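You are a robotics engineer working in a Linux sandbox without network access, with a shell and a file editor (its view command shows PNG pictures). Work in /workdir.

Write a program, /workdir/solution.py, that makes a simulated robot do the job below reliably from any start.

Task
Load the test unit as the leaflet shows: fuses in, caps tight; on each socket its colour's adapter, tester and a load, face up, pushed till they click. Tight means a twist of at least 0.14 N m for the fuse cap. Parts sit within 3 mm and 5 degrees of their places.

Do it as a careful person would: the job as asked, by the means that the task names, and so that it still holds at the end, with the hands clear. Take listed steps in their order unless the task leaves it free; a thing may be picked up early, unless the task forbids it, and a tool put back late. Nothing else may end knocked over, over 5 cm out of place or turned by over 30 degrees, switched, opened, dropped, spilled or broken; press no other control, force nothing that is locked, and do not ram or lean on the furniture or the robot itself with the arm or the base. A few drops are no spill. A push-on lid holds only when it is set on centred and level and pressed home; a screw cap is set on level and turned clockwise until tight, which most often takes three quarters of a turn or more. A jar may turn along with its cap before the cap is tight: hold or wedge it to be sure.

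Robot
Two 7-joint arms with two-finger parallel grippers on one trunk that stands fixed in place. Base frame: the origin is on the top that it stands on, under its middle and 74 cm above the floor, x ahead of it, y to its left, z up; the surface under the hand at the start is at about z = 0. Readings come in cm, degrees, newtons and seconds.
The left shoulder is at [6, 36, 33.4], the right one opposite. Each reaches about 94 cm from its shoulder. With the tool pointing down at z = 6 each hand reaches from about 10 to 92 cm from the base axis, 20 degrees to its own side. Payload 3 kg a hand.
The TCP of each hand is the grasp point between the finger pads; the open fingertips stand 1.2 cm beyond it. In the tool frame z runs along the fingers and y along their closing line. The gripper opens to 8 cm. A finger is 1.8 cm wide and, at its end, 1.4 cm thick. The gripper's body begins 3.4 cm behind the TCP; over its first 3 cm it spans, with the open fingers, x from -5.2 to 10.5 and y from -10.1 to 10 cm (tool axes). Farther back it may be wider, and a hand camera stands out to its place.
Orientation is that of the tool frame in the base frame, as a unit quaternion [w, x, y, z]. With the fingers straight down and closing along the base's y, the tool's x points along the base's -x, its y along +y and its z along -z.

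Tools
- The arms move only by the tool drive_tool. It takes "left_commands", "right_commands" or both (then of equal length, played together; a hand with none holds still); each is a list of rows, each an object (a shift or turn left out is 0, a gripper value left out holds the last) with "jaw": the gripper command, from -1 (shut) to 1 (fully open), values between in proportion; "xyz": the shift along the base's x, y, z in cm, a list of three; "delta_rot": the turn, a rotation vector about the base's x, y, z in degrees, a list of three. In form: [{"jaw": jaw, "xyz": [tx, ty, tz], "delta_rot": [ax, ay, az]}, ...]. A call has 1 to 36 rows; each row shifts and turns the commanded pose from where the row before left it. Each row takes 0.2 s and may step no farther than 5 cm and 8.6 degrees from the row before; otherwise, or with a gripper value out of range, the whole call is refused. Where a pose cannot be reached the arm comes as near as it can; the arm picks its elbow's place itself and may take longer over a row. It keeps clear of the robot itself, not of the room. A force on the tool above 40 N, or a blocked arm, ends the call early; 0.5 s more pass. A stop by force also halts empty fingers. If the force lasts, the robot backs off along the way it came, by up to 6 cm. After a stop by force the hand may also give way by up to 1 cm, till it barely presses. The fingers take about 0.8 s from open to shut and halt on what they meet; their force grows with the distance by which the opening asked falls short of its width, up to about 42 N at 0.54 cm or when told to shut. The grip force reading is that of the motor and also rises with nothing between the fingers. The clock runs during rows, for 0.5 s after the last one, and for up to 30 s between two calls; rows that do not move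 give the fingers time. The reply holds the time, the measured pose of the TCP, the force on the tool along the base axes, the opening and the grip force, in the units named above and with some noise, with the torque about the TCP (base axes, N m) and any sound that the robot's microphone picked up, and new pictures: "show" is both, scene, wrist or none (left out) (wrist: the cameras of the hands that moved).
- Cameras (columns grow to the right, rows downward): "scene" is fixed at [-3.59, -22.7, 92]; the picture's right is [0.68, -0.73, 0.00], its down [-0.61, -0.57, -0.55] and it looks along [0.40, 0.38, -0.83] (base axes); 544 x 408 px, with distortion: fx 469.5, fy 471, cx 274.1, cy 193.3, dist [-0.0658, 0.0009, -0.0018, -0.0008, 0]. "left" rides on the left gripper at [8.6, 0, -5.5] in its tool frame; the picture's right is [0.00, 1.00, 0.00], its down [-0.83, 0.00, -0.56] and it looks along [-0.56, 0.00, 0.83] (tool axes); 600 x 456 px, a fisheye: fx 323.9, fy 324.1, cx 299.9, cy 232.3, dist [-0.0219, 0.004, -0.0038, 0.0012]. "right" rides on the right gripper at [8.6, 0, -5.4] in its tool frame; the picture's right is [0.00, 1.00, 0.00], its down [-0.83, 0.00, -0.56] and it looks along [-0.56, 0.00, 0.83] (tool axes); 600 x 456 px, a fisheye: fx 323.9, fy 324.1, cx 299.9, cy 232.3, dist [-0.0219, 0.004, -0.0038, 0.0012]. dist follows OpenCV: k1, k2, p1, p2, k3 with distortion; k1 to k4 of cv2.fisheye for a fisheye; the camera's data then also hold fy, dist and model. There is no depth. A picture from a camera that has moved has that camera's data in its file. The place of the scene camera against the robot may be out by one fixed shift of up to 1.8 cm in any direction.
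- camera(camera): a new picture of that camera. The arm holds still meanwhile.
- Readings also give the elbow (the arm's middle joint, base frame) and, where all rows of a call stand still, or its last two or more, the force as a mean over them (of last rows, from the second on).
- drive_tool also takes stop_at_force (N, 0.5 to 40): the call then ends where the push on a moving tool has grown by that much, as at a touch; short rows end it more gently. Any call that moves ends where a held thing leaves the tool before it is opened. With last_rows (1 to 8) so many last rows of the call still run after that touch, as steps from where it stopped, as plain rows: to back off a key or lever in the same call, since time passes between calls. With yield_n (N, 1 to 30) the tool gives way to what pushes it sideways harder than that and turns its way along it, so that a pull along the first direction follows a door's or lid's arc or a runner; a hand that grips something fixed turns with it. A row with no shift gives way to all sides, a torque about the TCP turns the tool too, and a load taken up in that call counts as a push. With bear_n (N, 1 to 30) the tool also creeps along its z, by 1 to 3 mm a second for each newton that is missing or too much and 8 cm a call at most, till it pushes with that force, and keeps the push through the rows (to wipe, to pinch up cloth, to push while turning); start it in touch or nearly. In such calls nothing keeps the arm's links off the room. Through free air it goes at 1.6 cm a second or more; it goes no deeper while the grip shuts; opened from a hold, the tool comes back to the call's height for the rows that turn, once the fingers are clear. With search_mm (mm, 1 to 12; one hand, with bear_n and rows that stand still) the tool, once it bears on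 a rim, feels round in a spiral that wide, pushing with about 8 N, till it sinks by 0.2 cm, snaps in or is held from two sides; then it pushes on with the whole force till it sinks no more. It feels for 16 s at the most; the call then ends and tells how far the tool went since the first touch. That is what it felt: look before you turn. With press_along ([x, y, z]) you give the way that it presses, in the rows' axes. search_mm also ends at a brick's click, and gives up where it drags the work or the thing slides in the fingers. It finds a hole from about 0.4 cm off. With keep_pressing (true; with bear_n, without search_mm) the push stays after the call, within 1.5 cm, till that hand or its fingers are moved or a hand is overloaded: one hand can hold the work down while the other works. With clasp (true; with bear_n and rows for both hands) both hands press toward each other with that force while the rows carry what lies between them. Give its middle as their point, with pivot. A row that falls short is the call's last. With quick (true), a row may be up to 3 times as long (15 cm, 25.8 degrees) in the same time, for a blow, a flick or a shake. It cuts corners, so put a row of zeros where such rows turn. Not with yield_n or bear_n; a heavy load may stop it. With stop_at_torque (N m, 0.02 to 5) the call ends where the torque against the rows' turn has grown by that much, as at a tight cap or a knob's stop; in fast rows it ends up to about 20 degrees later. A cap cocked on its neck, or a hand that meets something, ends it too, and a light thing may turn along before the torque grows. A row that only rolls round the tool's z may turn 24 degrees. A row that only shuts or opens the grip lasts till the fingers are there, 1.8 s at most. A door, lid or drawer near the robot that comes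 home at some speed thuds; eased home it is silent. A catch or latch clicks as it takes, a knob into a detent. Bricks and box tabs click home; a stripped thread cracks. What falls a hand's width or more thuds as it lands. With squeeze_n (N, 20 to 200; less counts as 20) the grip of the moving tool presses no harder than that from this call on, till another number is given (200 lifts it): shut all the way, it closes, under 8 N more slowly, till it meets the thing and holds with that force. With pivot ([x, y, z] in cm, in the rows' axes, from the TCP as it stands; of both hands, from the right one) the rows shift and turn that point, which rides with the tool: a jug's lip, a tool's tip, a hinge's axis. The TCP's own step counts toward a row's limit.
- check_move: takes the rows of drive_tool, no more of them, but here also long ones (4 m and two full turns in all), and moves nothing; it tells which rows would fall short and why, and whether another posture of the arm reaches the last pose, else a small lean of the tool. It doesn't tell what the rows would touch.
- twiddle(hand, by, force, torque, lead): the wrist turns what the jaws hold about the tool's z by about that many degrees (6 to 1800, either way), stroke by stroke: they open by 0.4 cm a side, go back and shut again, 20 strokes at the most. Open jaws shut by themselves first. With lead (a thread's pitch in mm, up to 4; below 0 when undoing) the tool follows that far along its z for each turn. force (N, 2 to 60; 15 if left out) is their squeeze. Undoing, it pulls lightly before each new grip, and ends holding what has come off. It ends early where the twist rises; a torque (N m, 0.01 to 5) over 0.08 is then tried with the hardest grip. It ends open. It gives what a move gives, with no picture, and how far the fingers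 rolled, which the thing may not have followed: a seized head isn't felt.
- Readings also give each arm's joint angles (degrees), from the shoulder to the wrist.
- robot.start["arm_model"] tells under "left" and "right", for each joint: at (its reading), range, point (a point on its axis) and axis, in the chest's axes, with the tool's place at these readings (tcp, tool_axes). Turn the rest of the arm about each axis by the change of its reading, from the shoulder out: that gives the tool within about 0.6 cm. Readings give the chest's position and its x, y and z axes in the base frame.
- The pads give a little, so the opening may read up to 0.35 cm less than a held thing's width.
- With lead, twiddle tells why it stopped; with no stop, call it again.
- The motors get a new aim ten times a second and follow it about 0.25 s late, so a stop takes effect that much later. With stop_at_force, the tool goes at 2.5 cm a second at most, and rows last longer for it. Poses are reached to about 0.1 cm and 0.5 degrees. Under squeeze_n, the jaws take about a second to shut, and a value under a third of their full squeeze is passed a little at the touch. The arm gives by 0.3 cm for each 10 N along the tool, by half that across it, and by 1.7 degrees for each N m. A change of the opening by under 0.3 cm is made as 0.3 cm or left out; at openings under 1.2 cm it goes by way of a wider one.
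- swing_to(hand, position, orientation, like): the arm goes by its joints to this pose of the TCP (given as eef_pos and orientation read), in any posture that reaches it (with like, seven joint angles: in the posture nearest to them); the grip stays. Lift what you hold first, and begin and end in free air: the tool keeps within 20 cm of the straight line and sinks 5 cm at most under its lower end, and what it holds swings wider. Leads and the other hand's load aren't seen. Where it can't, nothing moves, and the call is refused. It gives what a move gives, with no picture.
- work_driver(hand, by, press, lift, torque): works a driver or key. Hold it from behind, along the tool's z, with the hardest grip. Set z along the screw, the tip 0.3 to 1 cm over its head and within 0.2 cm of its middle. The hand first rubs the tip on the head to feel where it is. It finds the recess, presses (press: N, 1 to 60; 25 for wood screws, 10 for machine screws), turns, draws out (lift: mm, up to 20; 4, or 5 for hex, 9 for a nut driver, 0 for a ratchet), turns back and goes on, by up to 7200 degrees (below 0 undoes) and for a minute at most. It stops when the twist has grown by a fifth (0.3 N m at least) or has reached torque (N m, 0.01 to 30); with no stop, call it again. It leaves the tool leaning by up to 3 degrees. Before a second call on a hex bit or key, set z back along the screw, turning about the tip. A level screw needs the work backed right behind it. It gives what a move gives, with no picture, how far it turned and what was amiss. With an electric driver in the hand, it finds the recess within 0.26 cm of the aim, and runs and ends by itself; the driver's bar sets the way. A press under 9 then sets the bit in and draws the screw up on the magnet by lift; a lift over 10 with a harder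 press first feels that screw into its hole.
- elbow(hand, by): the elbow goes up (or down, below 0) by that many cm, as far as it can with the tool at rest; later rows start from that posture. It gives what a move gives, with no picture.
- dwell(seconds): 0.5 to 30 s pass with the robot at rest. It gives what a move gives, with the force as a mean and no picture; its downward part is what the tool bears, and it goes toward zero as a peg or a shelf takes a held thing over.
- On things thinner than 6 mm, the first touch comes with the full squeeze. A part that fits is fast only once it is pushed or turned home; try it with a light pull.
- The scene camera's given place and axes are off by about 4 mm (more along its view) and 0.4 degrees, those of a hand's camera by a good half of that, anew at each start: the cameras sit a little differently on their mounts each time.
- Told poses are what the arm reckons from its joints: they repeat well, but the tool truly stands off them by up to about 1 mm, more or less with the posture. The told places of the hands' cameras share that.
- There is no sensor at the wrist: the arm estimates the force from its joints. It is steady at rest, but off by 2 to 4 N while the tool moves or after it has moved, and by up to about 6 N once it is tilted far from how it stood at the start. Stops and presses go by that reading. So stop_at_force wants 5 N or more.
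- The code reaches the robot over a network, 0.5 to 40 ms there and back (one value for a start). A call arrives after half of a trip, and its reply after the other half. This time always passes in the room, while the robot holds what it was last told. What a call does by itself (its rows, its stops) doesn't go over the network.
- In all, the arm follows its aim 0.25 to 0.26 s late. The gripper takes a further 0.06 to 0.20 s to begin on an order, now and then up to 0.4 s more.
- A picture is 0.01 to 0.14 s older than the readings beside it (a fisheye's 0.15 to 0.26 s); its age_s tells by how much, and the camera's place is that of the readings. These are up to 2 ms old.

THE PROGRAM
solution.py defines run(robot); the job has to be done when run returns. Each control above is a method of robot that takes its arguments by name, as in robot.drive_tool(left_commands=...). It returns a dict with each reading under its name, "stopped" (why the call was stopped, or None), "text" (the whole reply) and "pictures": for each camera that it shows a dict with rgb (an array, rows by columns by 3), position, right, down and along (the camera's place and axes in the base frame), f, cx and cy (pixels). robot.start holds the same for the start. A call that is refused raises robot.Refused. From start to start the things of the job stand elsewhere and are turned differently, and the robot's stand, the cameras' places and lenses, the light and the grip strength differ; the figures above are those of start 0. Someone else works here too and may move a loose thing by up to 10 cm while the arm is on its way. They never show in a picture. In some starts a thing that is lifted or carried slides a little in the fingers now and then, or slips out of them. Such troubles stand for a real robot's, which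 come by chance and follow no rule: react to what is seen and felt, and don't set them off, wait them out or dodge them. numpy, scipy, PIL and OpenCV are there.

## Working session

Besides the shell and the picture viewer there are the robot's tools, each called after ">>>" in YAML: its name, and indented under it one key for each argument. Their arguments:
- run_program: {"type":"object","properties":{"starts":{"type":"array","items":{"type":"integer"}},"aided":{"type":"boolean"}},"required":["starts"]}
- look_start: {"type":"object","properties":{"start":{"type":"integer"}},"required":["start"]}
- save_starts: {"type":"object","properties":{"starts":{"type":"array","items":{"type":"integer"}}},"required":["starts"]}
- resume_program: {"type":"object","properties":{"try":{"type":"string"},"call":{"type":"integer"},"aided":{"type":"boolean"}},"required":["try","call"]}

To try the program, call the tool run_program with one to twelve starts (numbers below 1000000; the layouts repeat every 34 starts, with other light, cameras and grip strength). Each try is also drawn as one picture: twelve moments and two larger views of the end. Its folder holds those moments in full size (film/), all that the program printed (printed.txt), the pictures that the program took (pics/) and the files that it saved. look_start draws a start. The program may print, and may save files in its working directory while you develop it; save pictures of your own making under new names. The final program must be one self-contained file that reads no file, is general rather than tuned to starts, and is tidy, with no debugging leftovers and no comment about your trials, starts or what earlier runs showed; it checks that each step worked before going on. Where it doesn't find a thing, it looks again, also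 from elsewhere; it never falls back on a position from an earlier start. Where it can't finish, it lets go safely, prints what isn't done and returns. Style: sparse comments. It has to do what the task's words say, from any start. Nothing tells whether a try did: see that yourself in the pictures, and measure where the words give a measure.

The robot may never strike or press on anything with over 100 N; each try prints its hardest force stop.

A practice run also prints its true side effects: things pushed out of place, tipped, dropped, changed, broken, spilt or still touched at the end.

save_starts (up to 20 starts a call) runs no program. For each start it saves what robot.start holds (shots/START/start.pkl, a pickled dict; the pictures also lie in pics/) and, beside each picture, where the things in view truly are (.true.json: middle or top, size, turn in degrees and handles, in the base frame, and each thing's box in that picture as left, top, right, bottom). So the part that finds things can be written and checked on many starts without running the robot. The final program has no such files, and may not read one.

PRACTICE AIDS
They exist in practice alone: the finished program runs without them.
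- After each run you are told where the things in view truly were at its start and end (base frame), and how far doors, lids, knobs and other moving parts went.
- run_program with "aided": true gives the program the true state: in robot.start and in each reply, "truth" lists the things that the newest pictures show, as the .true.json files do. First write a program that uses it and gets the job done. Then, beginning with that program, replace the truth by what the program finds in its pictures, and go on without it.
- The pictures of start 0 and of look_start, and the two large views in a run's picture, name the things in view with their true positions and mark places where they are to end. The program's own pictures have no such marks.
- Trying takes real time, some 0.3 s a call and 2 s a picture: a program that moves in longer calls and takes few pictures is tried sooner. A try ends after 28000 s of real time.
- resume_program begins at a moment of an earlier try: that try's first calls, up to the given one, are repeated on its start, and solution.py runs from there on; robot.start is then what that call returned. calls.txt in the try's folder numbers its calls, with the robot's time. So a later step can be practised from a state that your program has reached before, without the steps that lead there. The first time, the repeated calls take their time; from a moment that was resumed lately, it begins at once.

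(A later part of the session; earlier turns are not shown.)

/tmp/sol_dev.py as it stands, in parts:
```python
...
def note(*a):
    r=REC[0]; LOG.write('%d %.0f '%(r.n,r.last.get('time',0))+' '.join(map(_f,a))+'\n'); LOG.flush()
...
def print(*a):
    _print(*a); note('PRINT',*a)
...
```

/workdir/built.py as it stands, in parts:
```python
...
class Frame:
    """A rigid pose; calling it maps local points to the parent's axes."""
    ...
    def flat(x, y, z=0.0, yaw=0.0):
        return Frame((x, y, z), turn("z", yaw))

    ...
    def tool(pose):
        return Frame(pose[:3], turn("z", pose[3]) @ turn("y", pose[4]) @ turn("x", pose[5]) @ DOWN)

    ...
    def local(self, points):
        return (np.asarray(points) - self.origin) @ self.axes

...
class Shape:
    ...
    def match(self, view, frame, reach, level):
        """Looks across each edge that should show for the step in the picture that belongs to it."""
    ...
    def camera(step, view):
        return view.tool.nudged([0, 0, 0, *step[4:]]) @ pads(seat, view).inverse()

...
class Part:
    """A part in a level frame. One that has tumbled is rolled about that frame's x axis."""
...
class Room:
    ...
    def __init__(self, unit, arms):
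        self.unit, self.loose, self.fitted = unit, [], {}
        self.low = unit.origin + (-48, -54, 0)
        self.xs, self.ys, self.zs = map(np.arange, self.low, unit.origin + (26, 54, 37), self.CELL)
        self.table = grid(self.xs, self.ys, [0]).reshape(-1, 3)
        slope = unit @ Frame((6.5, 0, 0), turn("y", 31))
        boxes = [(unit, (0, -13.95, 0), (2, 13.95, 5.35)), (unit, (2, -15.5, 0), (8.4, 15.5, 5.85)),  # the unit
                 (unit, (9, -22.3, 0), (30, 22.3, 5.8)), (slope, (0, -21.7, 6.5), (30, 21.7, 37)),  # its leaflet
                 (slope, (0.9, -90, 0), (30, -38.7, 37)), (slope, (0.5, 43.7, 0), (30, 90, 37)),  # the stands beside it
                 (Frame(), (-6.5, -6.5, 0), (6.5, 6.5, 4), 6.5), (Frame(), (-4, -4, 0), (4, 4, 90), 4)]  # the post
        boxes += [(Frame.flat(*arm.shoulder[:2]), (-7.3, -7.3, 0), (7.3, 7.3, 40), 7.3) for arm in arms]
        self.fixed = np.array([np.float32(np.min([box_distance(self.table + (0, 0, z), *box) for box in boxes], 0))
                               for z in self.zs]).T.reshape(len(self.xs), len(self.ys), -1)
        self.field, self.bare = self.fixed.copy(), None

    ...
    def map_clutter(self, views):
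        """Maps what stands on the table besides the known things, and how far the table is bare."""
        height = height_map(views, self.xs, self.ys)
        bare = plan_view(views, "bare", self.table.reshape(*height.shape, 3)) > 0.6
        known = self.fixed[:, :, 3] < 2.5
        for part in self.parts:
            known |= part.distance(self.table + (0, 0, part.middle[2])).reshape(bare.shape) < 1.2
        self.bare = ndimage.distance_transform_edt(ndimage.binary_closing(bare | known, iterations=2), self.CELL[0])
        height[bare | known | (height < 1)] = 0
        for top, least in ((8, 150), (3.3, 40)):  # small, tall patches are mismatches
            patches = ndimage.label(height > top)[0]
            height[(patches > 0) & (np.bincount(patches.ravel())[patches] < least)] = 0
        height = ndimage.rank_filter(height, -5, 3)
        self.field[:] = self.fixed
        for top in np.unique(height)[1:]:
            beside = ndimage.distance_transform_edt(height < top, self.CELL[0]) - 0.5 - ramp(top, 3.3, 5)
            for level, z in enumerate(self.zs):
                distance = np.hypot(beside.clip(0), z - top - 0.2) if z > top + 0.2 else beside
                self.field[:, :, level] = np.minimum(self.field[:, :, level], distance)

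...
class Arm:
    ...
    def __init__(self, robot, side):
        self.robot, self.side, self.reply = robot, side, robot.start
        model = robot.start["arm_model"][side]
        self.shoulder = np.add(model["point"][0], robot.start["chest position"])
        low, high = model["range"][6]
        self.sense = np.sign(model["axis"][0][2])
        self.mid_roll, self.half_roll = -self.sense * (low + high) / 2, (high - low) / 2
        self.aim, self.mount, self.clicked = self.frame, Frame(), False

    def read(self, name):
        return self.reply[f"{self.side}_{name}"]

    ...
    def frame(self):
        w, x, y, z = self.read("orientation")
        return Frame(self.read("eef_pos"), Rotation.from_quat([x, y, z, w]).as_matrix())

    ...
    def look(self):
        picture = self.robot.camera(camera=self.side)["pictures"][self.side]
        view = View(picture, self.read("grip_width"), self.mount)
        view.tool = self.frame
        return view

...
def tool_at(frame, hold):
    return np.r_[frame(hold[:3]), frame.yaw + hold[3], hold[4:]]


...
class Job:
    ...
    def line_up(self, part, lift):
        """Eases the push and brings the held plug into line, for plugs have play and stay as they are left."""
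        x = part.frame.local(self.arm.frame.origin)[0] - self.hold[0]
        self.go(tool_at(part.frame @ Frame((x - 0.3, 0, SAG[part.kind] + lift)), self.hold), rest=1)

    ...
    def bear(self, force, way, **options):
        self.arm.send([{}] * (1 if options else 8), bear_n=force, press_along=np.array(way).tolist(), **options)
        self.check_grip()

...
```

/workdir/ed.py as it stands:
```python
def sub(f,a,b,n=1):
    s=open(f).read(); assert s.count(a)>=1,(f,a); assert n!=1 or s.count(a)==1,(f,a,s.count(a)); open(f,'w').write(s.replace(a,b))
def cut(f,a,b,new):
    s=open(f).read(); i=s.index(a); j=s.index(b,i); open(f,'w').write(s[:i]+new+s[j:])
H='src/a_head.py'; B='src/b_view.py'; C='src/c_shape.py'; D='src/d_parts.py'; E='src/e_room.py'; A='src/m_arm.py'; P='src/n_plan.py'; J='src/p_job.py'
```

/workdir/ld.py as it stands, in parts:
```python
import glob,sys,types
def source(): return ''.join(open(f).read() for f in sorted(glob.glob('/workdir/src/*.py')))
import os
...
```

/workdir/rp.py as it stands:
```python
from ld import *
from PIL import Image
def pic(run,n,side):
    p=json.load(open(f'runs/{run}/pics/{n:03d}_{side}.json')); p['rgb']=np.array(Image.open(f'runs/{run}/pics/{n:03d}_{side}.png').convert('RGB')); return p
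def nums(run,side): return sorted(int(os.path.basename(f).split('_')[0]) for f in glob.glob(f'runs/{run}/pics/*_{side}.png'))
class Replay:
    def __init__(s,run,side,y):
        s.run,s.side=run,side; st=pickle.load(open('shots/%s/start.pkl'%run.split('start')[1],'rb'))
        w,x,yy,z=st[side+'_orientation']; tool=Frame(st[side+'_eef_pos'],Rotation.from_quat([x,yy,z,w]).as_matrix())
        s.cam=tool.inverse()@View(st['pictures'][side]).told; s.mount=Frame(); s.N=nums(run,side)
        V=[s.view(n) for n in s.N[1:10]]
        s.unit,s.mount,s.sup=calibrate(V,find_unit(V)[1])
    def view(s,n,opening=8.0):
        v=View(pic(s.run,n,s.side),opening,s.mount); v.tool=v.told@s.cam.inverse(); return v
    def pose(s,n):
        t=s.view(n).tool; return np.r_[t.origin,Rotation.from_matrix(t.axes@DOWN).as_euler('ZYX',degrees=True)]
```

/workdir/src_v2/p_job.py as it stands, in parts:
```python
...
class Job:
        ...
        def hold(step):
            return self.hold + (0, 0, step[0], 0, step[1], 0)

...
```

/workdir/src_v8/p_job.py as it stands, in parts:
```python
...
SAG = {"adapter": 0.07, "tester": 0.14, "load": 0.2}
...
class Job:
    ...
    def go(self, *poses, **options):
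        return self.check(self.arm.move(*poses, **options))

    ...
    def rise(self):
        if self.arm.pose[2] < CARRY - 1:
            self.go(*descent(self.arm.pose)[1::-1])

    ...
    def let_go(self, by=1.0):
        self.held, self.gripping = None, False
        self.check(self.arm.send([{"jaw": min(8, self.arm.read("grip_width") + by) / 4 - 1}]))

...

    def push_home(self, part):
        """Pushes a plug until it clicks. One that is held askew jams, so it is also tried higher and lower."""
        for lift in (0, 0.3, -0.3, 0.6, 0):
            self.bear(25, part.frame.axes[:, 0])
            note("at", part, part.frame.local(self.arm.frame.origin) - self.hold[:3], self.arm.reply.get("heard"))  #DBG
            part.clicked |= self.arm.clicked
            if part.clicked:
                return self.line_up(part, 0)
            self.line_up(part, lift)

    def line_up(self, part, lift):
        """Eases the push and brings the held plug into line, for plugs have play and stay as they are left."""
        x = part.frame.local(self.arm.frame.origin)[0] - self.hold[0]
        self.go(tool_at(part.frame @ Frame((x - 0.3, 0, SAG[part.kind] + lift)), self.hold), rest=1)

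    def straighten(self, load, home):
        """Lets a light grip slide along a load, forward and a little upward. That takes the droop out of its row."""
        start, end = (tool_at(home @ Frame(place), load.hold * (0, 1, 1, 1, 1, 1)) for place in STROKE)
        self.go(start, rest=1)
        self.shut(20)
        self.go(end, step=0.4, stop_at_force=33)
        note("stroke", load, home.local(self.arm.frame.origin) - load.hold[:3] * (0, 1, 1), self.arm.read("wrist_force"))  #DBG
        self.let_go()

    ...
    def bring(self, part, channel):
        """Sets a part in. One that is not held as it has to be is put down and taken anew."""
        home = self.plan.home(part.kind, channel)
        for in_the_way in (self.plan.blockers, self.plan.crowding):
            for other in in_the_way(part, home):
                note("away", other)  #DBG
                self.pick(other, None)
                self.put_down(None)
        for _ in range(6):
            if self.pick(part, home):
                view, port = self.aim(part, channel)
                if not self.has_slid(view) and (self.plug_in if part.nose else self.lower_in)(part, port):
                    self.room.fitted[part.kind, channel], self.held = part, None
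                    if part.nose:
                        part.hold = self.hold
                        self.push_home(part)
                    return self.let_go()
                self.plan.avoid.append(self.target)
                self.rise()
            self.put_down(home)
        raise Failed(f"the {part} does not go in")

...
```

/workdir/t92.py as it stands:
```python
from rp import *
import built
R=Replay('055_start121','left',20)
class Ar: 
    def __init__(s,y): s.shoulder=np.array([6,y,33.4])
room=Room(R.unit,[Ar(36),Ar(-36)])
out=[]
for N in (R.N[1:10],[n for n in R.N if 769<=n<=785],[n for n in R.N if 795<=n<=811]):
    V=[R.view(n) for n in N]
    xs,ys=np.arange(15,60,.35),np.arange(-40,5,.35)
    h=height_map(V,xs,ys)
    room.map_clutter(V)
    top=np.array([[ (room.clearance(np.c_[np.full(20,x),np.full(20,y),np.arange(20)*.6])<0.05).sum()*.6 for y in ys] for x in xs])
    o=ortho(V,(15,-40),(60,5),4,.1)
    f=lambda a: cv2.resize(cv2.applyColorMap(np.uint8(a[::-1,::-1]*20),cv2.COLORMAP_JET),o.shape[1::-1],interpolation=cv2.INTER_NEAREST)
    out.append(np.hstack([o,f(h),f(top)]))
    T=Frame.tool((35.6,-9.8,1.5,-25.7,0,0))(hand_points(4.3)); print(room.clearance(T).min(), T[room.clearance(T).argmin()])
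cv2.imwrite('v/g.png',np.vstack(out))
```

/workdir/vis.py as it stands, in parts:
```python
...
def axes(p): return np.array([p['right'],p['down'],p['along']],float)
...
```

View /workdir/v/g.png

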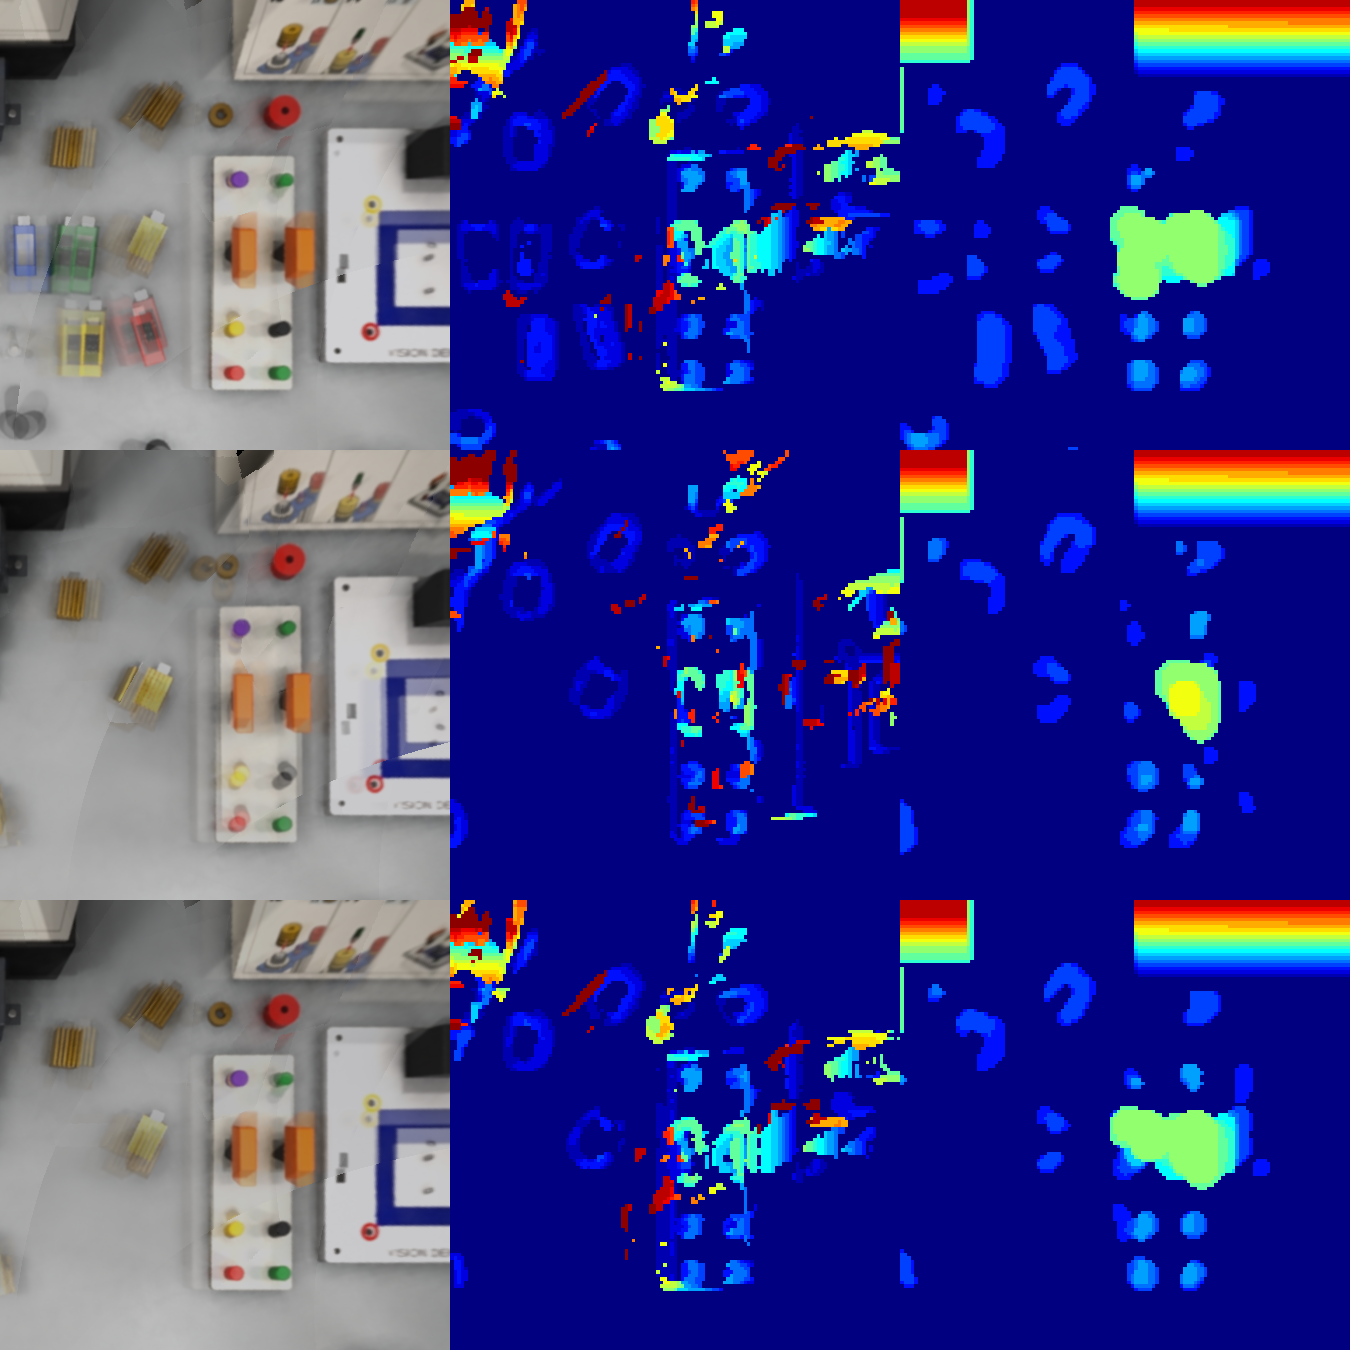

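```bash
cd /workdir && python3 - <<'E'
from ed import *
sub(E,"self.field, self.bare = self.fixed.copy(), None","self.field, self.bare, self.tall = self.fixed.copy(), None, 0")
sub(E,'''        height = ndimage.rank_filter(height, -5, 3)
''','''        height = ndimage.rank_filter(height, -5, 3)
        before, self.tall = self.tall, height * (height > 4)
        height = np.maximum(height, before * ~(bare | known))  # one look round may miss a thin, tall thing
''')
E
python3 t92.py
cat > t93.py <<'E'
from rp import *
side=os.listdir('runs/055_start116/pics')[-1].split('_')[1].split('.')[0]
side='left' if len(nums('055_start116','left'))>20 else 'right'
R=Replay('055_start116',side,20); print(side,R.unit.origin)
for n in R.N:
    if 560<n<720: print(n,R.pose(n).round(1))
E
python3 t93.py
```

```text
-1.5 [ 32.09 -19.32   5.57]
-1.5 [ 32.09 -19.32   5.57]
0.087308764 [ 33.86 -11.35   1.07]
right [ 44.98 -20.11   0.  ]
563 [ 46.1 -24.   12.5  -0.3   7.8  -0. ]
565 [45.6 -8.8 12.5 -0.3  7.9  0.3]
570 [26.4  0.6  6.3 -0.7 -0.   0. ]
574 [26.4  0.7  2.7 -0.3 -0.1  0.1]
577 [ 49.  -16.4  12.5  -0.3  -0.    0. ]
580 [ 39.5 -16.2   4.3   0.1  -0.    0.1]
588 [ 45.2 -16.4  12.6  -0.4  -0.3   0.4]
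590 [ 44.6 -31.3  12.6   0.1  -0.1   0.1]
594 [28.7  7.1  5.7 86.1  0.4 -0.1]
609 [ 31.8 -20.1   5.5  -0.1  -0.2  -0.2]
613 [ 31.6 -20.1   2.   -0.1   0.2   0. ]
616 [ 48.9 -31.4  12.5  -0.    0.   -0. ]
619 [ 39.5 -31.2   3.8   0.1  -0.1  -0. ]
627 [ 45.2 -31.4  12.5   0.2  -0.3   0.1]
629 [ 44.7 -16.3  12.5   0.    0.1   0.3]
633 [ 25.1 -27.6   5.3  -8.4  24.9  -0.3]
638 [ 25.  -27.5   1.8  -8.4  24.9  -0.3]
641 [ 47.3 -16.4  12.5  -0.4  25.3   0.3]
644 [ 34.6 -16.3   4.2  -0.   24.9  -0. ]
660 [ 43.  -16.4  12.7  -0.6  24.    0.1]
662 [ 42.4 -31.3  12.5  -0.   24.6   0.2]
666 [ 43.7 -48.9   5.2  -0.8  -0.1  -0. ]
670 [ 43.8 -48.8   1.6  -1.3  -0.1  -0. ]
674 [ 44.3 -23.9  12.5  -0.   -0.1   0.2]
684 [ 33.3 -23.1   5.    0.   -0.   -0.2]
688 [ 33.3 -23.    1.5   0.   -0.1  -0.2]
691 [ 44.4 -23.9  12.5   0.2   0.1   0.1]
694 [ 34.6 -23.7   4.   -0.3  -0.1   0.3]
702 [ 39.9 -23.9  12.6  -0.3  -0.6   0.2]
705 [39.3 -8.8 12.5 -0.1 -0.2  0.1]
709 [ 35.6 -44.5   5.3  -0.6   7.9   0. ]
714 [ 35.6 -44.3   1.7  -0.6   7.9  -0. ]
718 [ 45.3 -31.3  12.4  -0.3   8.1  -0.1]
```

```bash
cd /workdir && sed -i 's/560<n<720/715<n<900/' t93.py && python3 t93.py | tr '\n' ';'
```

```text
right [ 44.98 -20.11   0.  ];718 [ 45.3 -31.3  12.4  -0.3   8.1  -0.1];721 [ 34.5 -31.3   4.1   0.2   7.9   0.2];733 [31.8 -9.6  5.1 -0.   8.1 -0.1];737 [31.9 -9.6  1.6  0.1  7.9  0.2];740 [ 45.3 -31.4  12.5  -0.2   7.8   0. ];743 [ 34.6 -31.2   4.1   0.3   7.7   0.2];752 [ 40.2 -31.4  12.5  -0.1   8.    0.2];755 [ 40.2 -16.3  12.5   0.2   8.   -0.1];758 [ 29.1 -64.7  13.9 -71.3  45.2   0.3];760 [ 37.1 -55.5  13.9 -11.8  45.2  -0.2];762 [ 26.8 -53.4  14.  -11.6  10.   -0.2];764 [ 25.9 -54.7  14.  -71.3   9.7   0.2];769 [ 27.4 -49.6   5.3  64.7  45.1  -0.1];784 [31.8 -9.8  5.  29.9  0.  -0.1];789 [32.1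 -9.8  1.4 42.4  0.1 -0.1];792 [44.4 -8.8 12.5 -0.1  0.1  0.1];795 [34.5 -8.8  4.   0.2 -0.2  0.2];811 [40.  -8.8 12.7 -0.5 -0.7  0.3];813 [ 39.5 -23.8  12.6  -0.5  -0.1   0.2];816 [ 42.4 -51.9  24.8  30.2  20.2   0.1];818 [ 25.4 -51.6  24.5  14.7  23.9  -0.2];820 [ 25.6 -34.1  24.5   0.1  24.3   0. ];822 [ 39.9 -32.5  20.9  65.   12.    0.1];824 [ 43.1 -31.1  25.   -0.2  19.8  -0. ];827 [ 40.1 -17.8  20.9 -65.1  12.1   0.1];830 [ 25.6 -16.   24.5   0.   24.   -0.1];832 [ 25.5   1.5  24.4 -15.2  23.9   0.2];834 [ 42.5   1.7  24.9 -30.1  20.1  -0.2];838 [ 35.8  -7.5   5.1 -22.    0.    0.1];842 [ 35.9  -7.3   1.6 -22.    0.    0.1];845 [44.4 -8.9 12.5 -0.1 -0.2  0.1];855 [ 30.4  -9.3   5.  -30.1  -0.1   0.1];859 [ 30.6  -9.5   1.5 -30.6  -0.2   0.1];862 [44.4 -8.9 12.5 -0.   0.1 -0.1];865 [34.6 -8.8  3.9 -0.1  0.1 -0.1];873 [40.  -8.9 12.6 -0.3 -0.3  0.2];876 [ 39.4 -23.8  12.6  -0.1   0.2   0. ];881 [ 23.  -42.8   5.4 -15.8  35.   -0.1];885 [ 23.1 -42.7   1.7 -15.3  35.   -0.1];888 [43.4 -8.8 12.4 -0.  34.8  0.2];891 [30.2 -8.8  3.8 -0.2 35.3  0.2];
```

```bash
cd /workdir && python3 - <<'E'
import cv2,numpy as np
a=[cv2.rotate(cv2.imread(f'runs/055_start116/pics/{n}_right.png'),cv2.ROTATE_180) for n in (784,789,792,795,811,838)]
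for im,n in zip(a,(784,789,792,795,811,838)): cv2.putText(im,str(n),(5,450),0,.8,(255,0,255),2)
cv2.imwrite('v/g.png',np.vstack([np.hstack(a[:3]),np.hstack(a[3:])]))
E
grep -v check_move runs/055_start116/calls.txt | cat -n | sed -n 784,813p | tr '\n' ';' | tr -s ' \t' ' '
```

```text
 784 813 1084.3 s drive_tool; 785 814 1085.2 s drive_tool; 786 815 1085.3 s camera; 787 816 1086.8 s drive_tool; 788 817 1086.9 s camera; 789 818 1090.0 s drive_tool; 790 819 1091.5 s swing_to; 791 821 1096.0 s drive_tool; 792 822 1096.1 s camera; 793 823 1096.9 s drive_tool; 794 824 1098.9 s drive_tool; 795 825 1100.6 s drive_tool; 796 826 1100.6 s camera; 797 827 1101.8 s drive_tool; 798 828 1104.5 s drive_tool; 799 829 1104.5 s camera; 800 830 1106.2 s drive_tool; 801 831 1108.0 s drive_tool; 802 832 1108.0 s camera; 803 833 1109.1 s drive_tool; 804 834 1110.8 s drive_tool; 805 835 1113.0 s drive_tool; 806 836 1113.9 s drive_tool; 807 837 1115.3 s drive_tool; 808 838 1116.2 s drive_tool; 809 839 1117.3 s drive_tool; 810 840 1119.1 s drive_tool; 811 841 1120.4 s drive_tool; 812 842 1121.6 s drive_tool; 813 843 1122.7 s drive_tool;
```

View /workdir/v/g.png

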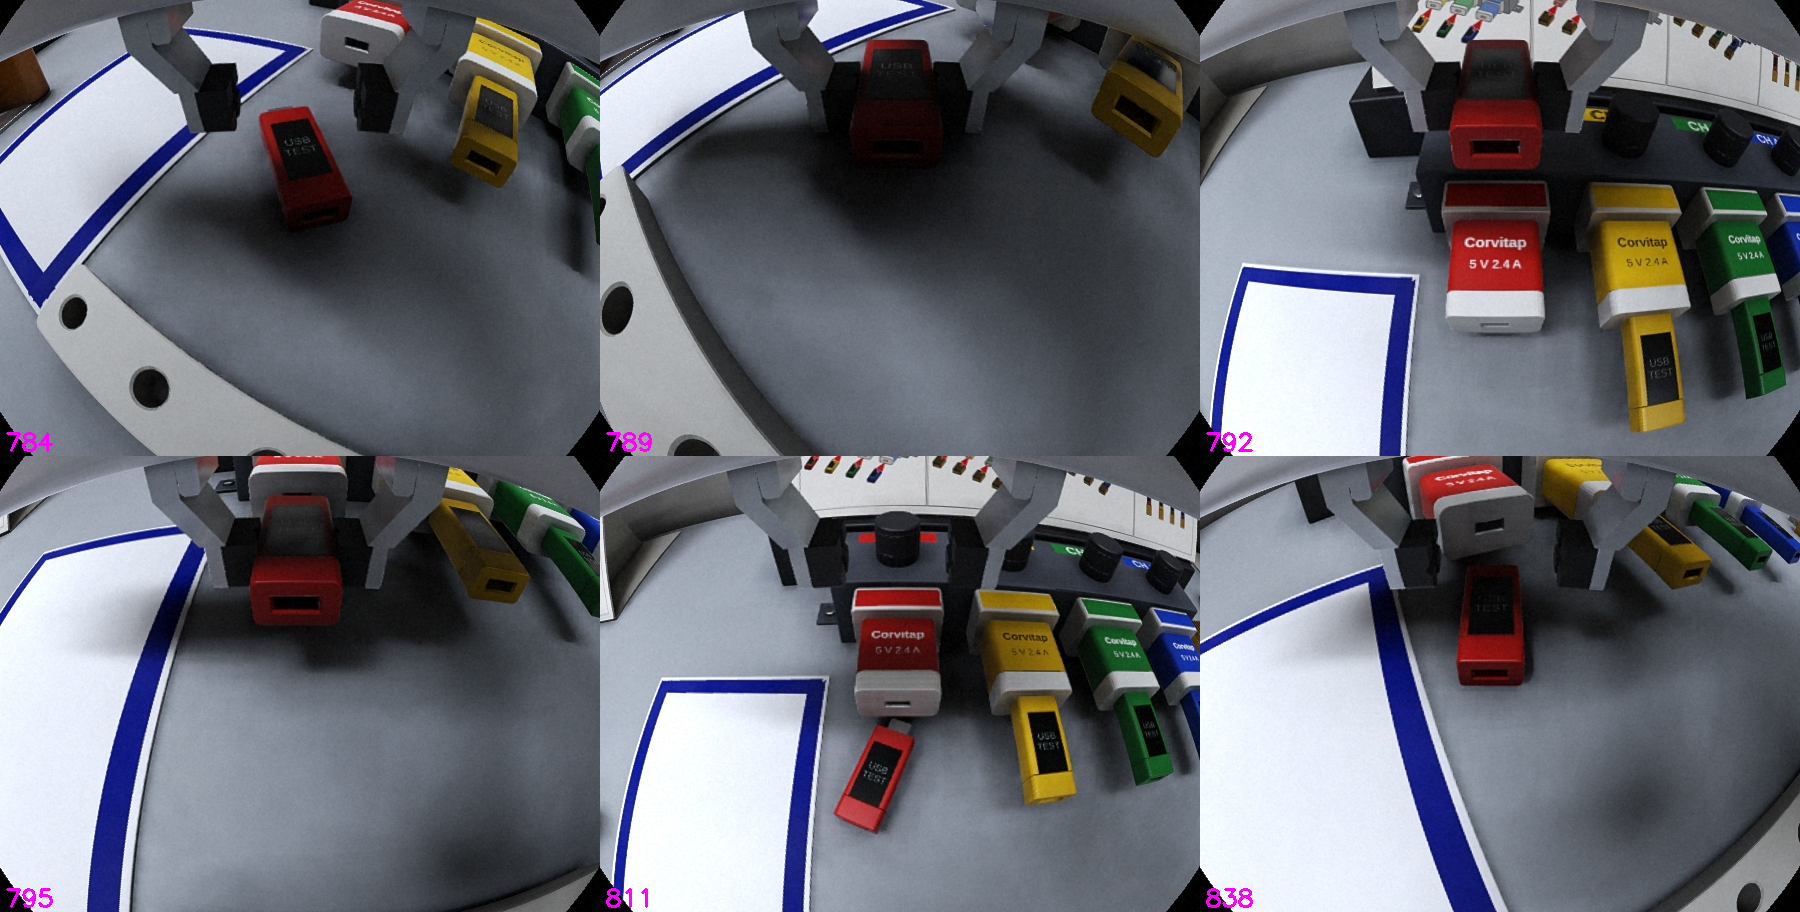

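```bash
cd /workdir && python3 - <<'E'
import glob,os
N=sorted(int(os.path.basename(f).split('_')[0]) for f in glob.glob('runs/055_start116/pics/*_right.png'))[1:]
L=[l.split() for l in open('runs/055_start116/calls.txt')]
C=[int(l[0]) for l in L if l[-1]=='camera']
print(len(N),len(C)); m=dict(zip(N,C)); a,b=m[795],m[811]; print(a,b)
for l in L:
    if a<=int(l[0])<=b: print(*l)
E
cat > solution.py <<'E'
import numpy as np
def show(tag, r):
    print(tag, np.round(r["right_eef_pos"], 2), np.round(r["right_orientation"], 3), np.round(r["right_wrist_force"], 1),
          np.round(r["right_moment"], 2), r["right_grip_width"], r.get("heard"), r["stopped"])
def run(robot):
    show("start", robot.start)
    print(robot.start["text"][:600])
    robot.camera(camera="right"); robot.camera(camera="scene")
    r = robot.drive_tool(right_commands=[{}] * 8, bear_n=25, press_along=[1, 0, 0]); show("bear", r)
    robot.camera(camera="right")
    r = robot.drive_tool(right_commands=[{"xyz": [-0.3, 0, 0]}, {}]); show("ease", r)
    r = robot.drive_tool(right_commands=[{}] * 8, bear_n=25, press_along=[1, 0, 0]); show("bear", r)
    r = robot.drive_tool(right_commands=[{"xyz": [-0.8, 0, 0]}] * 2 + [{}]); show("out", r)
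    robot.camera(camera="right")
E
```

```text
145 145
738 754
738 989.5 s camera
739 990.6 s drive_tool
740 992.7 s drive_tool
741 994.8 s drive_tool
742 995.8 s drive_tool
743 997.9 s drive_tool
744 998.8 s drive_tool
745 1001.0 s drive_tool
746 1001.9 s drive_tool
747 1004.0 s drive_tool
748 1005.0 s drive_tool
749 1007.1 s drive_tool
750 1008.1 s drive_tool
751 1009.5 s drive_tool
752 1010.5 s drive_tool
753 1011.4 s drive_tool
754 1011.5 s camera
```

>>> resume_program:
  try: "055_start116"
  call: 740

```text
start 116: the program ran to its end; ended at 999 s after 8 calls; force stops 1, the hardest at 40 N; side effects: rack tester red is still touched; picture: runs/057_start116/film.png
truly, at the start (base frame, cm): cartridge fuse middle [33.9, -12.4, 1.9], turned 121.0 degrees; cartridge fuse middle [37.9, -7.0, 1.9], turned 91.0 degrees; cartridge fuse middle [44.1, -34.3, 1.9], turned -13.0 degrees; cartridge fuse middle [30.0, -23.4, 1.9], turned 107.0 degrees; power adapter middle [37.5, -0.3, 1.6], turned -89.0 degrees; usb tester middle [26.0, -53.0, 0.8], turned -100.0 degrees; load resistor middle [24.0, -42.8, 1.0], turned -105.0 degrees; power adapter middle [28.1, 0.8, 1.6], turned -90.0 degrees; usb tester middle [26.4, -27.6, 0.8], turned -98.0 degrees; load resistor middle [40.1, -53.7, 1.0], turned -92.0 degrees; fuse cap middle [31.5, -16.9, 1.4], turned 118.0 degrees; power adapter middle [38.4, 7.0, 1.6], turned -87.0 degrees; usb tester middle [45.1, -48.8, 0.8], turned -91.0 degrees; load resistor middle [48.6, -41.7, 1.0], turned -83.0 degrees; fuse cap middle [35.6, -23.8, 1.4], turned 32.0 degrees; power adapter middle [29.0, 7.2, 1.6], turned -93.0 degrees
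truly, at the end (base frame, cm): cartridge fuse middle [49.7, -8.7, 6.1], turned 91.0 degrees; cartridge fuse middle [49.7, -23.8, 6.1], turned 100.0 degrees; cartridge fuse middle [49.7, -31.2, 6.1], turned -40.0 degrees; cartridge fuse middle [49.7, -16.3, 6.1], turned 77.0 degrees; power adapter middle [43.3, -8.7, 3.3], turned -90.0 degrees; usb tester middle [37.3, -8.8, 3.4], turned -90.0 degrees; load resistor middle [24.0, -42.8, 1.0], turned -105.0 degrees; fuse cap middle [49.7, -31.2, 7.2], turned 98.0 degrees; power adapter middle [43.3, -16.2, 3.2], turned -90.0 degrees; usb tester middle [37.7, -16.3, 3.1], turned -90.0 degrees; load resistor middle [40.1, -53.7, 1.0], turned -92.0 degrees; fuse cap middle [49.7, -8.7, 7.2], turned 118.0 degrees; power adapter middle [43.3, -23.7, 3.2], turned -90.0 degrees; usb tester middle [37.7, -23.8, 3.2], turned -90.0 degrees; load resistor middle [48.6, -41.7, 1.0], turned -83.0 degrees; fuse cap middle [49.7, -16.2, 7.2], turned 31.0 degrees
start [35.6  -8.82  3.95] [-0.002 -0.001  1.    -0.002] [-0.4  0.9 -0.1] [-0.09  0.06 -0.2 ] 2.32 None stopped in row 6 (right hand): the force on the tool changed by as much as was asked; the commanded pose now lies on the row's line, as far along as the tool got
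time: 992.7
left_eef_pos: [35.52, 56.57, 38.0]
left_orientation: [-0.001, 0.0, 1.0, 0.0]
left_wrist_force: [3.2, -1.6, -0.3]
left_moment: [0.0, 0.37, -0.02]
left_grip_width: 7.99
left_grasp_force: 0.0
left_joint angles: [-4.8, -39.8, -25.1, 144.9, -16.6, 72.9, -19.6]
left_elbow: [-8.68, 38.3, 62.5]
right_eef_pos: [35.6, -8.82, 3.95]
right_orientation: [-0.002, -0.001, 1.0, -0.002]
right_wrist_force: [-0.4, 0.9, -0.1]
right_moment: [-0.09, 0.06, -0.2]
right_grip_width: 2.32
right_grasp_force: 40.8
right_joint angles: [44.3, 16.9, -1.3, 153.7, 1.8, 9.7, 41.3]
right_elbow: [18.4, -24.2, 61.21]
ri
bear [35.61 -8.83  3.95] [-0.004 -0.003  1.    -0.005] [-26.    1.3   6.3] [-0.17 -0.09 -0.15] 2.32 None None
ease [35.97 -8.79  3.92] [-0.004 -0.001  1.    -0.003] [-6.1  0.1 -0.2] [-0.01 -0.14 -0.28] 2.32 None None
bear [36.62 -8.79  3.81] [-0.005 -0.004  1.    -0.005] [-24.3   0.8   2.9] [-0.09 -0.25 -0.23] 2.32 snap None
out [36.21 -8.76  3.99] [-0.002  0.004  1.     0.   ] [ 8.8 -0.5 -3.2] [ 0.01  0.   -0.17] 2.32 None None
```

```bash
cd /workdir && grep -h " at [a-z]* *\(tester\|load\|adapter\)" runs/054_*/log.txt runs/048_*/log.txt | grep -v snap | head -30; grep -h " at [a-z]* *\(tester\|load\|adapter\)" runs/054_*/log.txt runs/048_*/log.txt | wc -l; cat devtail.py | head -40; cat > e13.py <<'E'
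def show(tag, arm):
    r = arm.reply
    print(tag, np.round(r["right_eef_pos"], 2), np.round(arm.pose, 2), np.round(r["right_wrist_force"], 1),
          np.round(r["right_moment"], 2), r["right_grip_width"], r.get("heard"), (r["stopped"] or "")[:50])
def run(robot):
    robot.start["arm_model"] = MODEL
    job = Job(robot); job.arm = arm = job.arms[1]
    arm.aim = Frame.tool((35.6, -8.82, 3.95, 0, 0, 0))
    part = Part("tester", "red", Frame.flat(39.98, -8.82, 3.18, 0))
    job.hold = np.array([-3.68, 0, 0.62, 0, 0, 0])
    show("start", arm)
    for lift in (0, 0.3, -0.3, 0.6, 0):
        job.bear(25, (1, 0, 0)); show("bear", arm)
        if arm.clicked: break
        job.line_up(part, lift); show("line", arm)
    arm.look()
E
python3 - <<'E'
import pickle,glob
st=pickle.load(open('/workdir/shots/116/start.pkl','rb'))
src=''.join(open(f).read() for f in sorted(glob.glob('/workdir/src/*.py')))
out=''.join(l for l in src.splitlines(True) if '#DBG' not in l)
open('/workdir/lib13.py','w').write(out+'\nMODEL='+repr(st['arm_model'])+'\n')
E
cat lib13.py e13.py > solution.py; python3 -c "import solution"
```

```text
785 1067 at load [-0.12 -0.02 -0.42] None
812 1105 at load [-0.1 -0 -0.42] None
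849 1163 at load [-0.09 -0.08 -0.59] None
870 1189 at load [-0.22 -0.15 -0.39] None
929 1267 at load [-0.21 -0.09 -0.43] None
149


import pickle as _pk, time as _tm
np.set_printoptions(precision=2, suppress=True, linewidth=220)
class Recorder:
    def __init__(s, robot):
        s.r = robot; s.start = robot.start; s.Refused = robot.Refused; s.f = open('rec.pkl', 'wb'); s.n = 0; s.last = robot.start; s.t0 = _tm.time()
        s.put('start', {}, robot.start)
    def put(s, name, k, reply):
        d = dict(reply)
        if d.get('pictures'):
            d['pictures'] = {c: dict(p, rgb=cv2.imencode('.png', p['rgb'], [cv2.IMWRITE_PNG_COMPRESSION, 1])[1]) for c, p in d['pictures'].items()}
        _pk.dump((name, k, d), s.f); s.f.flush()
    def __getattr__(s, name):
        def call(**k):
            s.n += 1
            try: reply = getattr(s.r, name)(**k)
            except s.r.Refused as e:
                s.put(name, k, {'refused': str(e)}); note('REFUSED', name, e); raise
            s.put(name, k, reply)
            if 'time' in reply: s.last = reply
            odd = [l[:220] for l in reply.get('text', '').split('\n') if 'out of reach' in l or (l.startswith('stopped') and 'asked' not in l) or (l.startswith('heard') and 'snap' not in l)]
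            if odd and name != 'check_move': note('ODD', odd)
            return reply
        return call

trace=[]; REC=[None]; LOG=open('log.txt','w') if __name__!='built' else None
def _f(a):
    if isinstance(a,(float,np.floating)): return '%.2f'%a
    if isinstance(a,(list,tuple)) and any(isinstance(x,str) for x in a): return ' / '.join(map(str,a))
    if isinstance(a,(np.ndarray,list,tuple)): return '['+' '.join(('%.2f'%x).rstrip('0').rstrip('.') for x in np.ravel(a))+']'
    return str(a)
def note(*a):
    r=REC[0]; LOG.write('%d %.0f '%(r.n,r.last.get('time',0))+' '.join(map(_f,a))+'\n'); LOG.flush()
_print=print
def print(*a):
    _print(*a); note('PRINT',*a)
_run=run
def run(robot):
    REC[0]=Recorder(robot); t0=_tm.process_time()grep: runs/048_*/log.txt: No such file or directory
grep: runs/048_*/log.txt: No such file or directory
```

>>> resume_program:
  try: "055_start116"
  call: 740

```text
start 116: the program ran to its end; ended at 1008 s after 11 calls; force stops 0; side effects: rack tester red is still touched; picture: runs/058_start116/film.png
truly, at the start (base frame, cm): cartridge fuse middle [33.9, -12.4, 1.9], turned 121.0 degrees; cartridge fuse middle [37.9, -7.0, 1.9], turned 91.0 degrees; cartridge fuse middle [44.1, -34.3, 1.9], turned -13.0 degrees; cartridge fuse middle [30.0, -23.4, 1.9], turned 107.0 degrees; power adapter middle [37.5, -0.3, 1.6], turned -89.0 degrees; usb tester middle [26.0, -53.0, 0.8], turned -100.0 degrees; load resistor middle [24.0, -42.8, 1.0], turned -105.0 degrees; power adapter middle [28.1, 0.8, 1.6], turned -90.0 degrees; usb tester middle [26.4, -27.6, 0.8], turned -98.0 degrees; load resistor middle [40.1, -53.7, 1.0], turned -92.0 degrees; fuse cap middle [31.5, -16.9, 1.4], turned 118.0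 degrees; power adapter middle [38.4, 7.0, 1.6], turned -87.0 degrees; usb tester middle [45.1, -48.8, 0.8], turned -91.0 degrees; load resistor middle [48.6, -41.7, 1.0], turned -83.0 degrees; fuse cap middle [35.6, -23.8, 1.4], turned 32.0 degrees; power adapter middle [29.0, 7.2, 1.6], turned -93.0 degrees
truly, at the end (base frame, cm): power adapter middle [43.3, -8.7, 3.2], turned -90.0 degrees; usb tester middle [36.7, -8.8, 3.6], turned -90.0 degrees; load resistor middle [24.0, -42.8, 1.0], turned -105.0 degrees; fuse cap middle [49.7, -31.2, 7.2], turned 98.0 degrees; power adapter middle [43.3, -16.2, 3.2], turned -90.0 degrees; usb tester middle [37.7, -16.3, 3.1], turned -90.0 degrees; load resistor middle [40.1, -53.7, 1.0], turned -92.0 degrees; fuse cap middle [49.7, -8.7, 7.2], turned 118.0 degrees; power adapter middle [43.3, -23.7, 3.2], turned -90.0 degrees; usb tester middle [37.7, -23.8, 3.2], turned -90.0 degrees; load resistor middle [48.6, -41.7, 1.0], turned -83.0 degrees; fuse cap middle [49.7, -16.2, 7.2], turned 31.0 degrees; power adapter middle [43.3, -31.2, 3.2], turned -90.0 degrees; usb tester middle [37.7, -31.3, 3.1], turned -90.0 degrees; load resistor middle [55.8, -51.9, 1.0], turned -119.0 degrees; fuse cap middle [49.7, -23.7, 7.2], turned 84.0 degrees
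start [35.6  -8.82  3.95] [35.6  -8.82  3.95  0.    0.    0.  ] [-0.4  0.9 -0.1] [-0.09  0.06 -0.2 ] 2.32 None stopped in row 6 (right hand): the force on the to
bear [35.61 -8.83  3.95] [35.61 -8.83  3.95  0.34  0.46 -0.57] [-25.5   1.1   3.2] [-0.09 -0.1  -0.28] 2.32 None 
line [35.61 -8.78  3.92] [35.52 -8.79  3.93  0.    0.08  0.08] [-13.7   1.5   2.2] [ 0.08 -0.06 -0.17] 2.32 None 
bear [35.61 -8.79  3.91] [35.61 -8.79  3.91  0.11  0.23 -0.11] [-24.5   1.4   4.5] [ 0.07 -0.12 -0.24] 2.32 None 
line [35.61 -8.83  4.  ] [35.52 -8.83  4.07  0.08 -0.    0.16] [-14.    1.3  -2.6] [ 0.25  0.19 -0.21] 2.32 None 
bear [35.61 -8.84  3.99] [35.61 -8.84  3.99  0.23  0.    0.  ] [-26.9   1.3   0.7] [ 0.2   0.08 -0.29] 2.32 None 
line [35.61 -8.79  3.92] [35.52 -8.8   3.84 -0.16 -0.32  0.24] [-18.4   0.    3.8] [ 0.22 -0.09 -0.11] 2.32 None 
bear [35.61 -8.8   3.93] [35.61 -8.8   3.93 -0.23 -0.34  0.23] [-24.8  -0.1   4.2] [ 0.17 -0.08 -0.15] 2.32 None 
line [35.6  -8.84  4.26] [35.51 -8.83  4.34 -0.16  0.32 -0.08] [-13.9   2.3  -3.8] [-0.05  0.01 -0.13] 2.32 None 
bear [35.61 -8.84  4.26] [35.61 -8.84  4.26 -0.12  0.69 -0.23] [-22.7   0.3  -2.9] [ 0.   -0.02 -0.16] 2.32 None 
line [35.62 -8.85  4.17] [35.53 -8.84  4.1  -0.16 -0.24  0.32] [-17.   -0.2   2.6] [ 0.05 -0.15 -0.08] 2.32 None
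```

```bash
cd /workdir && python3 - <<'E'
import glob,re,numpy as np,collections
D=collections.defaultdict(list)
for f in sorted(glob.glob('runs/0[45]*/log.txt')):
    if f<'runs/042': continue
    L=open(f).read().split('\n')
    for i,l in enumerate(L):
        m=re.match(r'\d+ \d+ probe (?:\w+ )?(adapter|tester|load) \[(.*?)\] \[(.*?)\]',l)
        if m:
            x=float(m[3].split()[0]); nxt=[k for k in L[i+1:i+7] if ' at ' in k]
            ats=[]
            for k in L[i+1:i+7]:
                if ' at ' in k: ats.append((float(re.search(r'\[(.*?)\]',k)[1].split()[0]),'snap' in k))
                elif 'ODD' not in k: break
            D[m[1]].append((x,ats,f.split('/')[1],l.split()[0]))
for k,v in D.items():
    xs=np.array([a[0] for a in v]); print(k,len(xs),np.histogram(xs,np.r_[-1,np.arange(-.2,.95,.1),2])[0])
    print('  first push depth',np.histogram([a[1][0][0] for a in v if a[1]],np.r_[-2,np.arange(-1.2,.25,.1),2])[0])
    for a in v:
        if a[1] and not a[1][0][1]: print('   ',a)
E
```

```text
adapter 475 [  1  62 108  53   6   2   7   9  38 119  70   0   0]
  first push depth [  0   0   0   0   1   0   0   0   1   0  19 151  70   2   0   0]
    (0.69, [(-0.86, False), (-0.62, False)], '042_start41', '599')
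    (0.53, [(-0.45, False), (0.03, True)], '046_start9', '61')
tester 410 [  0   0   0   1  81  89  28  21 141  48   1   0   0]
  first push depth [ 0  0  0  0  1  0  0  0  0  0  7 71 93 59 13  0]
    (0.28, [(-0.89, False), (-0.62, False)], '045_start85', '720')
load 547 [ 24  18  59 155  35  14  18 108 115   1   0   0   0]
  first push depth [ 0  0  0  0  0  2  1  4  1 12 68 93 44 16  2  0]
    (0.46, [(-0.51, False), (0.58, True)], '042_start41', '883')
    (0.33, [(-0.72, False), (0.43, True)], '042_start41', '1071')
    (0.42, [(-0.7, False), (-0.68, False)], '045_start89', '896')
    (0.44, [(-0.6, False), (-0.58, False)], '045_start93', '736')
    (0.53, [(-0.53, False), (-0.52, False)], '045_start93', '797')
    (0.49, [(-0.55, False), (0.49, True)], '046_start9', '270')
```

```bash
cd /workdir && python3 - <<'E'
from ed import *
cut(J,'    def push_home(self, part):','    def straighten(','''    def push_home(self, part):
        """Pushes a plug until it clicks, and tells whether it is in far enough to stay there.

        One that is held askew jams, so it is also tried higher and lower.
        """
        for lift in (0, 0.3, -0.3, 0.6, 0):
            self.bear(25, part.frame.axes[:, 0])
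            note("at", part, part.frame.local(self.arm.frame.origin) - self.hold[:3], self.arm.reply.get("heard"))  #DBG
            part.clicked |= self.arm.clicked
            short = self.hold[0] - part.frame.local(self.arm.frame.origin)[0]
            self.line_up(part, short + 0.3, 0 if part.clicked else lift)
            if part.clicked:
                return True
        return part.nose - short > 0.55

    def line_up(self, part, back, lift):
        """Eases the push and brings the held plug into line, for plugs have play and stay as they are left."""
        self.go(tool_at(part.frame @ Frame((-back, 0, SAG[part.kind] + lift)), self.hold), rest=1)

''')
sub(J,'''                    self.room.fitted[part.kind, channel], self.held = part, None
                    if part.nose:
                        part.hold = self.hold
                        self.push_home(part)
                    return self.let_go()
''','''                    self.room.fitted[part.kind, channel], self.held = part, None
                    part.hold = self.hold if part.nose else part.hold
                    if not part.nose or self.push_home(part):
                        return self.let_go()
                    self.line_up(part, part.nose + 1.1, 0)
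                    self.held = self.room.fitted.pop((part.kind, channel))
''')
E
cat > e13.py <<'E'
def show(tag, arm):
    r = arm.reply
    print(tag, np.round(r["right_eef_pos"], 2), np.round(arm.pose, 2), np.round(r["right_wrist_force"], 1),
          np.round(r["right_moment"], 2), r["right_grip_width"], r.get("heard"), (r["stopped"] or "")[:50])
def run(robot):
    robot.start["arm_model"] = MODEL
    job = Job(robot); job.arm = arm = job.arms[1]
    arm.aim = Frame.tool((35.6, -8.82, 3.95, 0, 0, 0))
    part = Part("tester", "red", Frame.flat(39.98, -8.82, 3.18, 0))
    job.hold = np.array([-3.48, 0, 0.62, 0, 0, 0])
    ok = job.push_home(part); show("pushed %s" % ok, arm)
    if not ok:
        job.line_up(part, part.nose + 1.1, 0); show("out", arm)
        arm.look()
        job.rise(); show("up", arm)
    arm.look()
E
python3 - <<'E'
import pickle,glob
st=pickle.load(open('/workdir/shots/116/start.pkl','rb'))
src=''.join(open(f).read() for f in sorted(glob.glob('/workdir/src/*.py')))
out=''.join(l for l in src.splitlines(True) if '#DBG' not in l)
open('/workdir/lib13.py','w').write(out+'\nMODEL='+repr(st['arm_model'])+'\n')
E
cat lib13.py e13.py > solution.py; python3 -c "import solution"; grep -n "line_up\|push_home" src/p_job.py
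```

```text
378:    def push_home(self, part):
388:            self.line_up(part, short + 0.3, 0 if part.clicked else lift)
393:    def line_up(self, part, back, lift):
429:                    if not part.nose or self.push_home(part):
431:                    self.line_up(part, part.nose + 1.1, 0)
501:            self.push_home(plug)
```

>>> resume_program:
  try: "055_start116"
  call: 740

```text
start 116: the program ran to its end; ended at 1010 s after 14 calls; force stops 0; side effects: rack tester red is still touched; picture: runs/059_start116/film.png
truly, at the start (base frame, cm): cartridge fuse middle [33.9, -12.4, 1.9], turned 121.0 degrees; cartridge fuse middle [37.9, -7.0, 1.9], turned 91.0 degrees; cartridge fuse middle [44.1, -34.3, 1.9], turned -13.0 degrees; cartridge fuse middle [30.0, -23.4, 1.9], turned 107.0 degrees; power adapter middle [37.5, -0.3, 1.6], turned -89.0 degrees; usb tester middle [26.0, -53.0, 0.8], turned -100.0 degrees; load resistor middle [24.0, -42.8, 1.0], turned -105.0 degrees; power adapter middle [28.1, 0.8, 1.6], turned -90.0 degrees; usb tester middle [26.4, -27.6, 0.8], turned -98.0 degrees; load resistor middle [40.1, -53.7, 1.0], turned -92.0 degrees; fuse cap middle [31.5, -16.9, 1.4], turned 118.0 degrees; power adapter middle [38.4, 7.0, 1.6], turned -87.0 degrees; usb tester middle [45.1, -48.8, 0.8], turned -91.0 degrees; load resistor middle [48.6, -41.7, 1.0], turned -83.0 degrees; fuse cap middle [35.6, -23.8, 1.4], turned 32.0 degrees; power adapter middle [29.0, 7.2, 1.6], turned -93.0 degrees
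truly, at the end (base frame, cm): power adapter middle [43.3, -8.7, 3.2], turned -90.0 degrees; usb tester middle [35.9, -8.8, 12.5], turned -90.0 degrees; load resistor middle [24.0, -42.8, 1.0], turned -105.0 degrees; fuse cap middle [49.7, -31.2, 7.2], turned 98.0 degrees; power adapter middle [43.3, -16.2, 3.2], turned -90.0 degrees; usb tester middle [37.7, -16.3, 3.1], turned -90.0 degrees; load resistor middle [40.1, -53.7, 1.0], turned -92.0 degrees; fuse cap middle [49.7, -8.7, 7.2], turned 118.0 degrees; power adapter middle [43.3, -23.7, 3.2], turned -90.0 degrees; usb tester middle [37.7, -23.8, 3.2], turned -90.0 degrees; load resistor middle [48.6, -41.7, 1.0], turned -83.0 degrees; fuse cap middle [49.7, -16.2, 7.2], turned 31.0 degrees; power adapter middle [43.3, -31.2, 3.2], turned -90.0 degrees; usb tester middle [37.7, -31.3, 3.1], turned -90.0 degrees; load resistor middle [55.8, -51.9, 1.0], turned -119.0 degrees; fuse cap middle [49.7, -23.7, 7.2], turned 84.0 degrees
pushed False [35.62 -8.85  4.17] [35.53 -8.84  4.1  -0.16 -0.24  0.32] [-17.   -0.2   2.6] [ 0.05 -0.15 -0.08] 2.32 None 
out [34.89 -8.81  4.17] [34.68 -8.81  4.1  -0.16 -0.48  0.16] [ 0.3 -1.5  0.9] [ 0.31 -0.1  -0.21] 2.32 None 
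up [34.79 -8.82 13.02] [34.64 -8.83 13.   -0.16 -0.48  0.16] [ 0.9 -0.8 -0.5] [ 0.15  0.06 -0.25] 2.32 None
```

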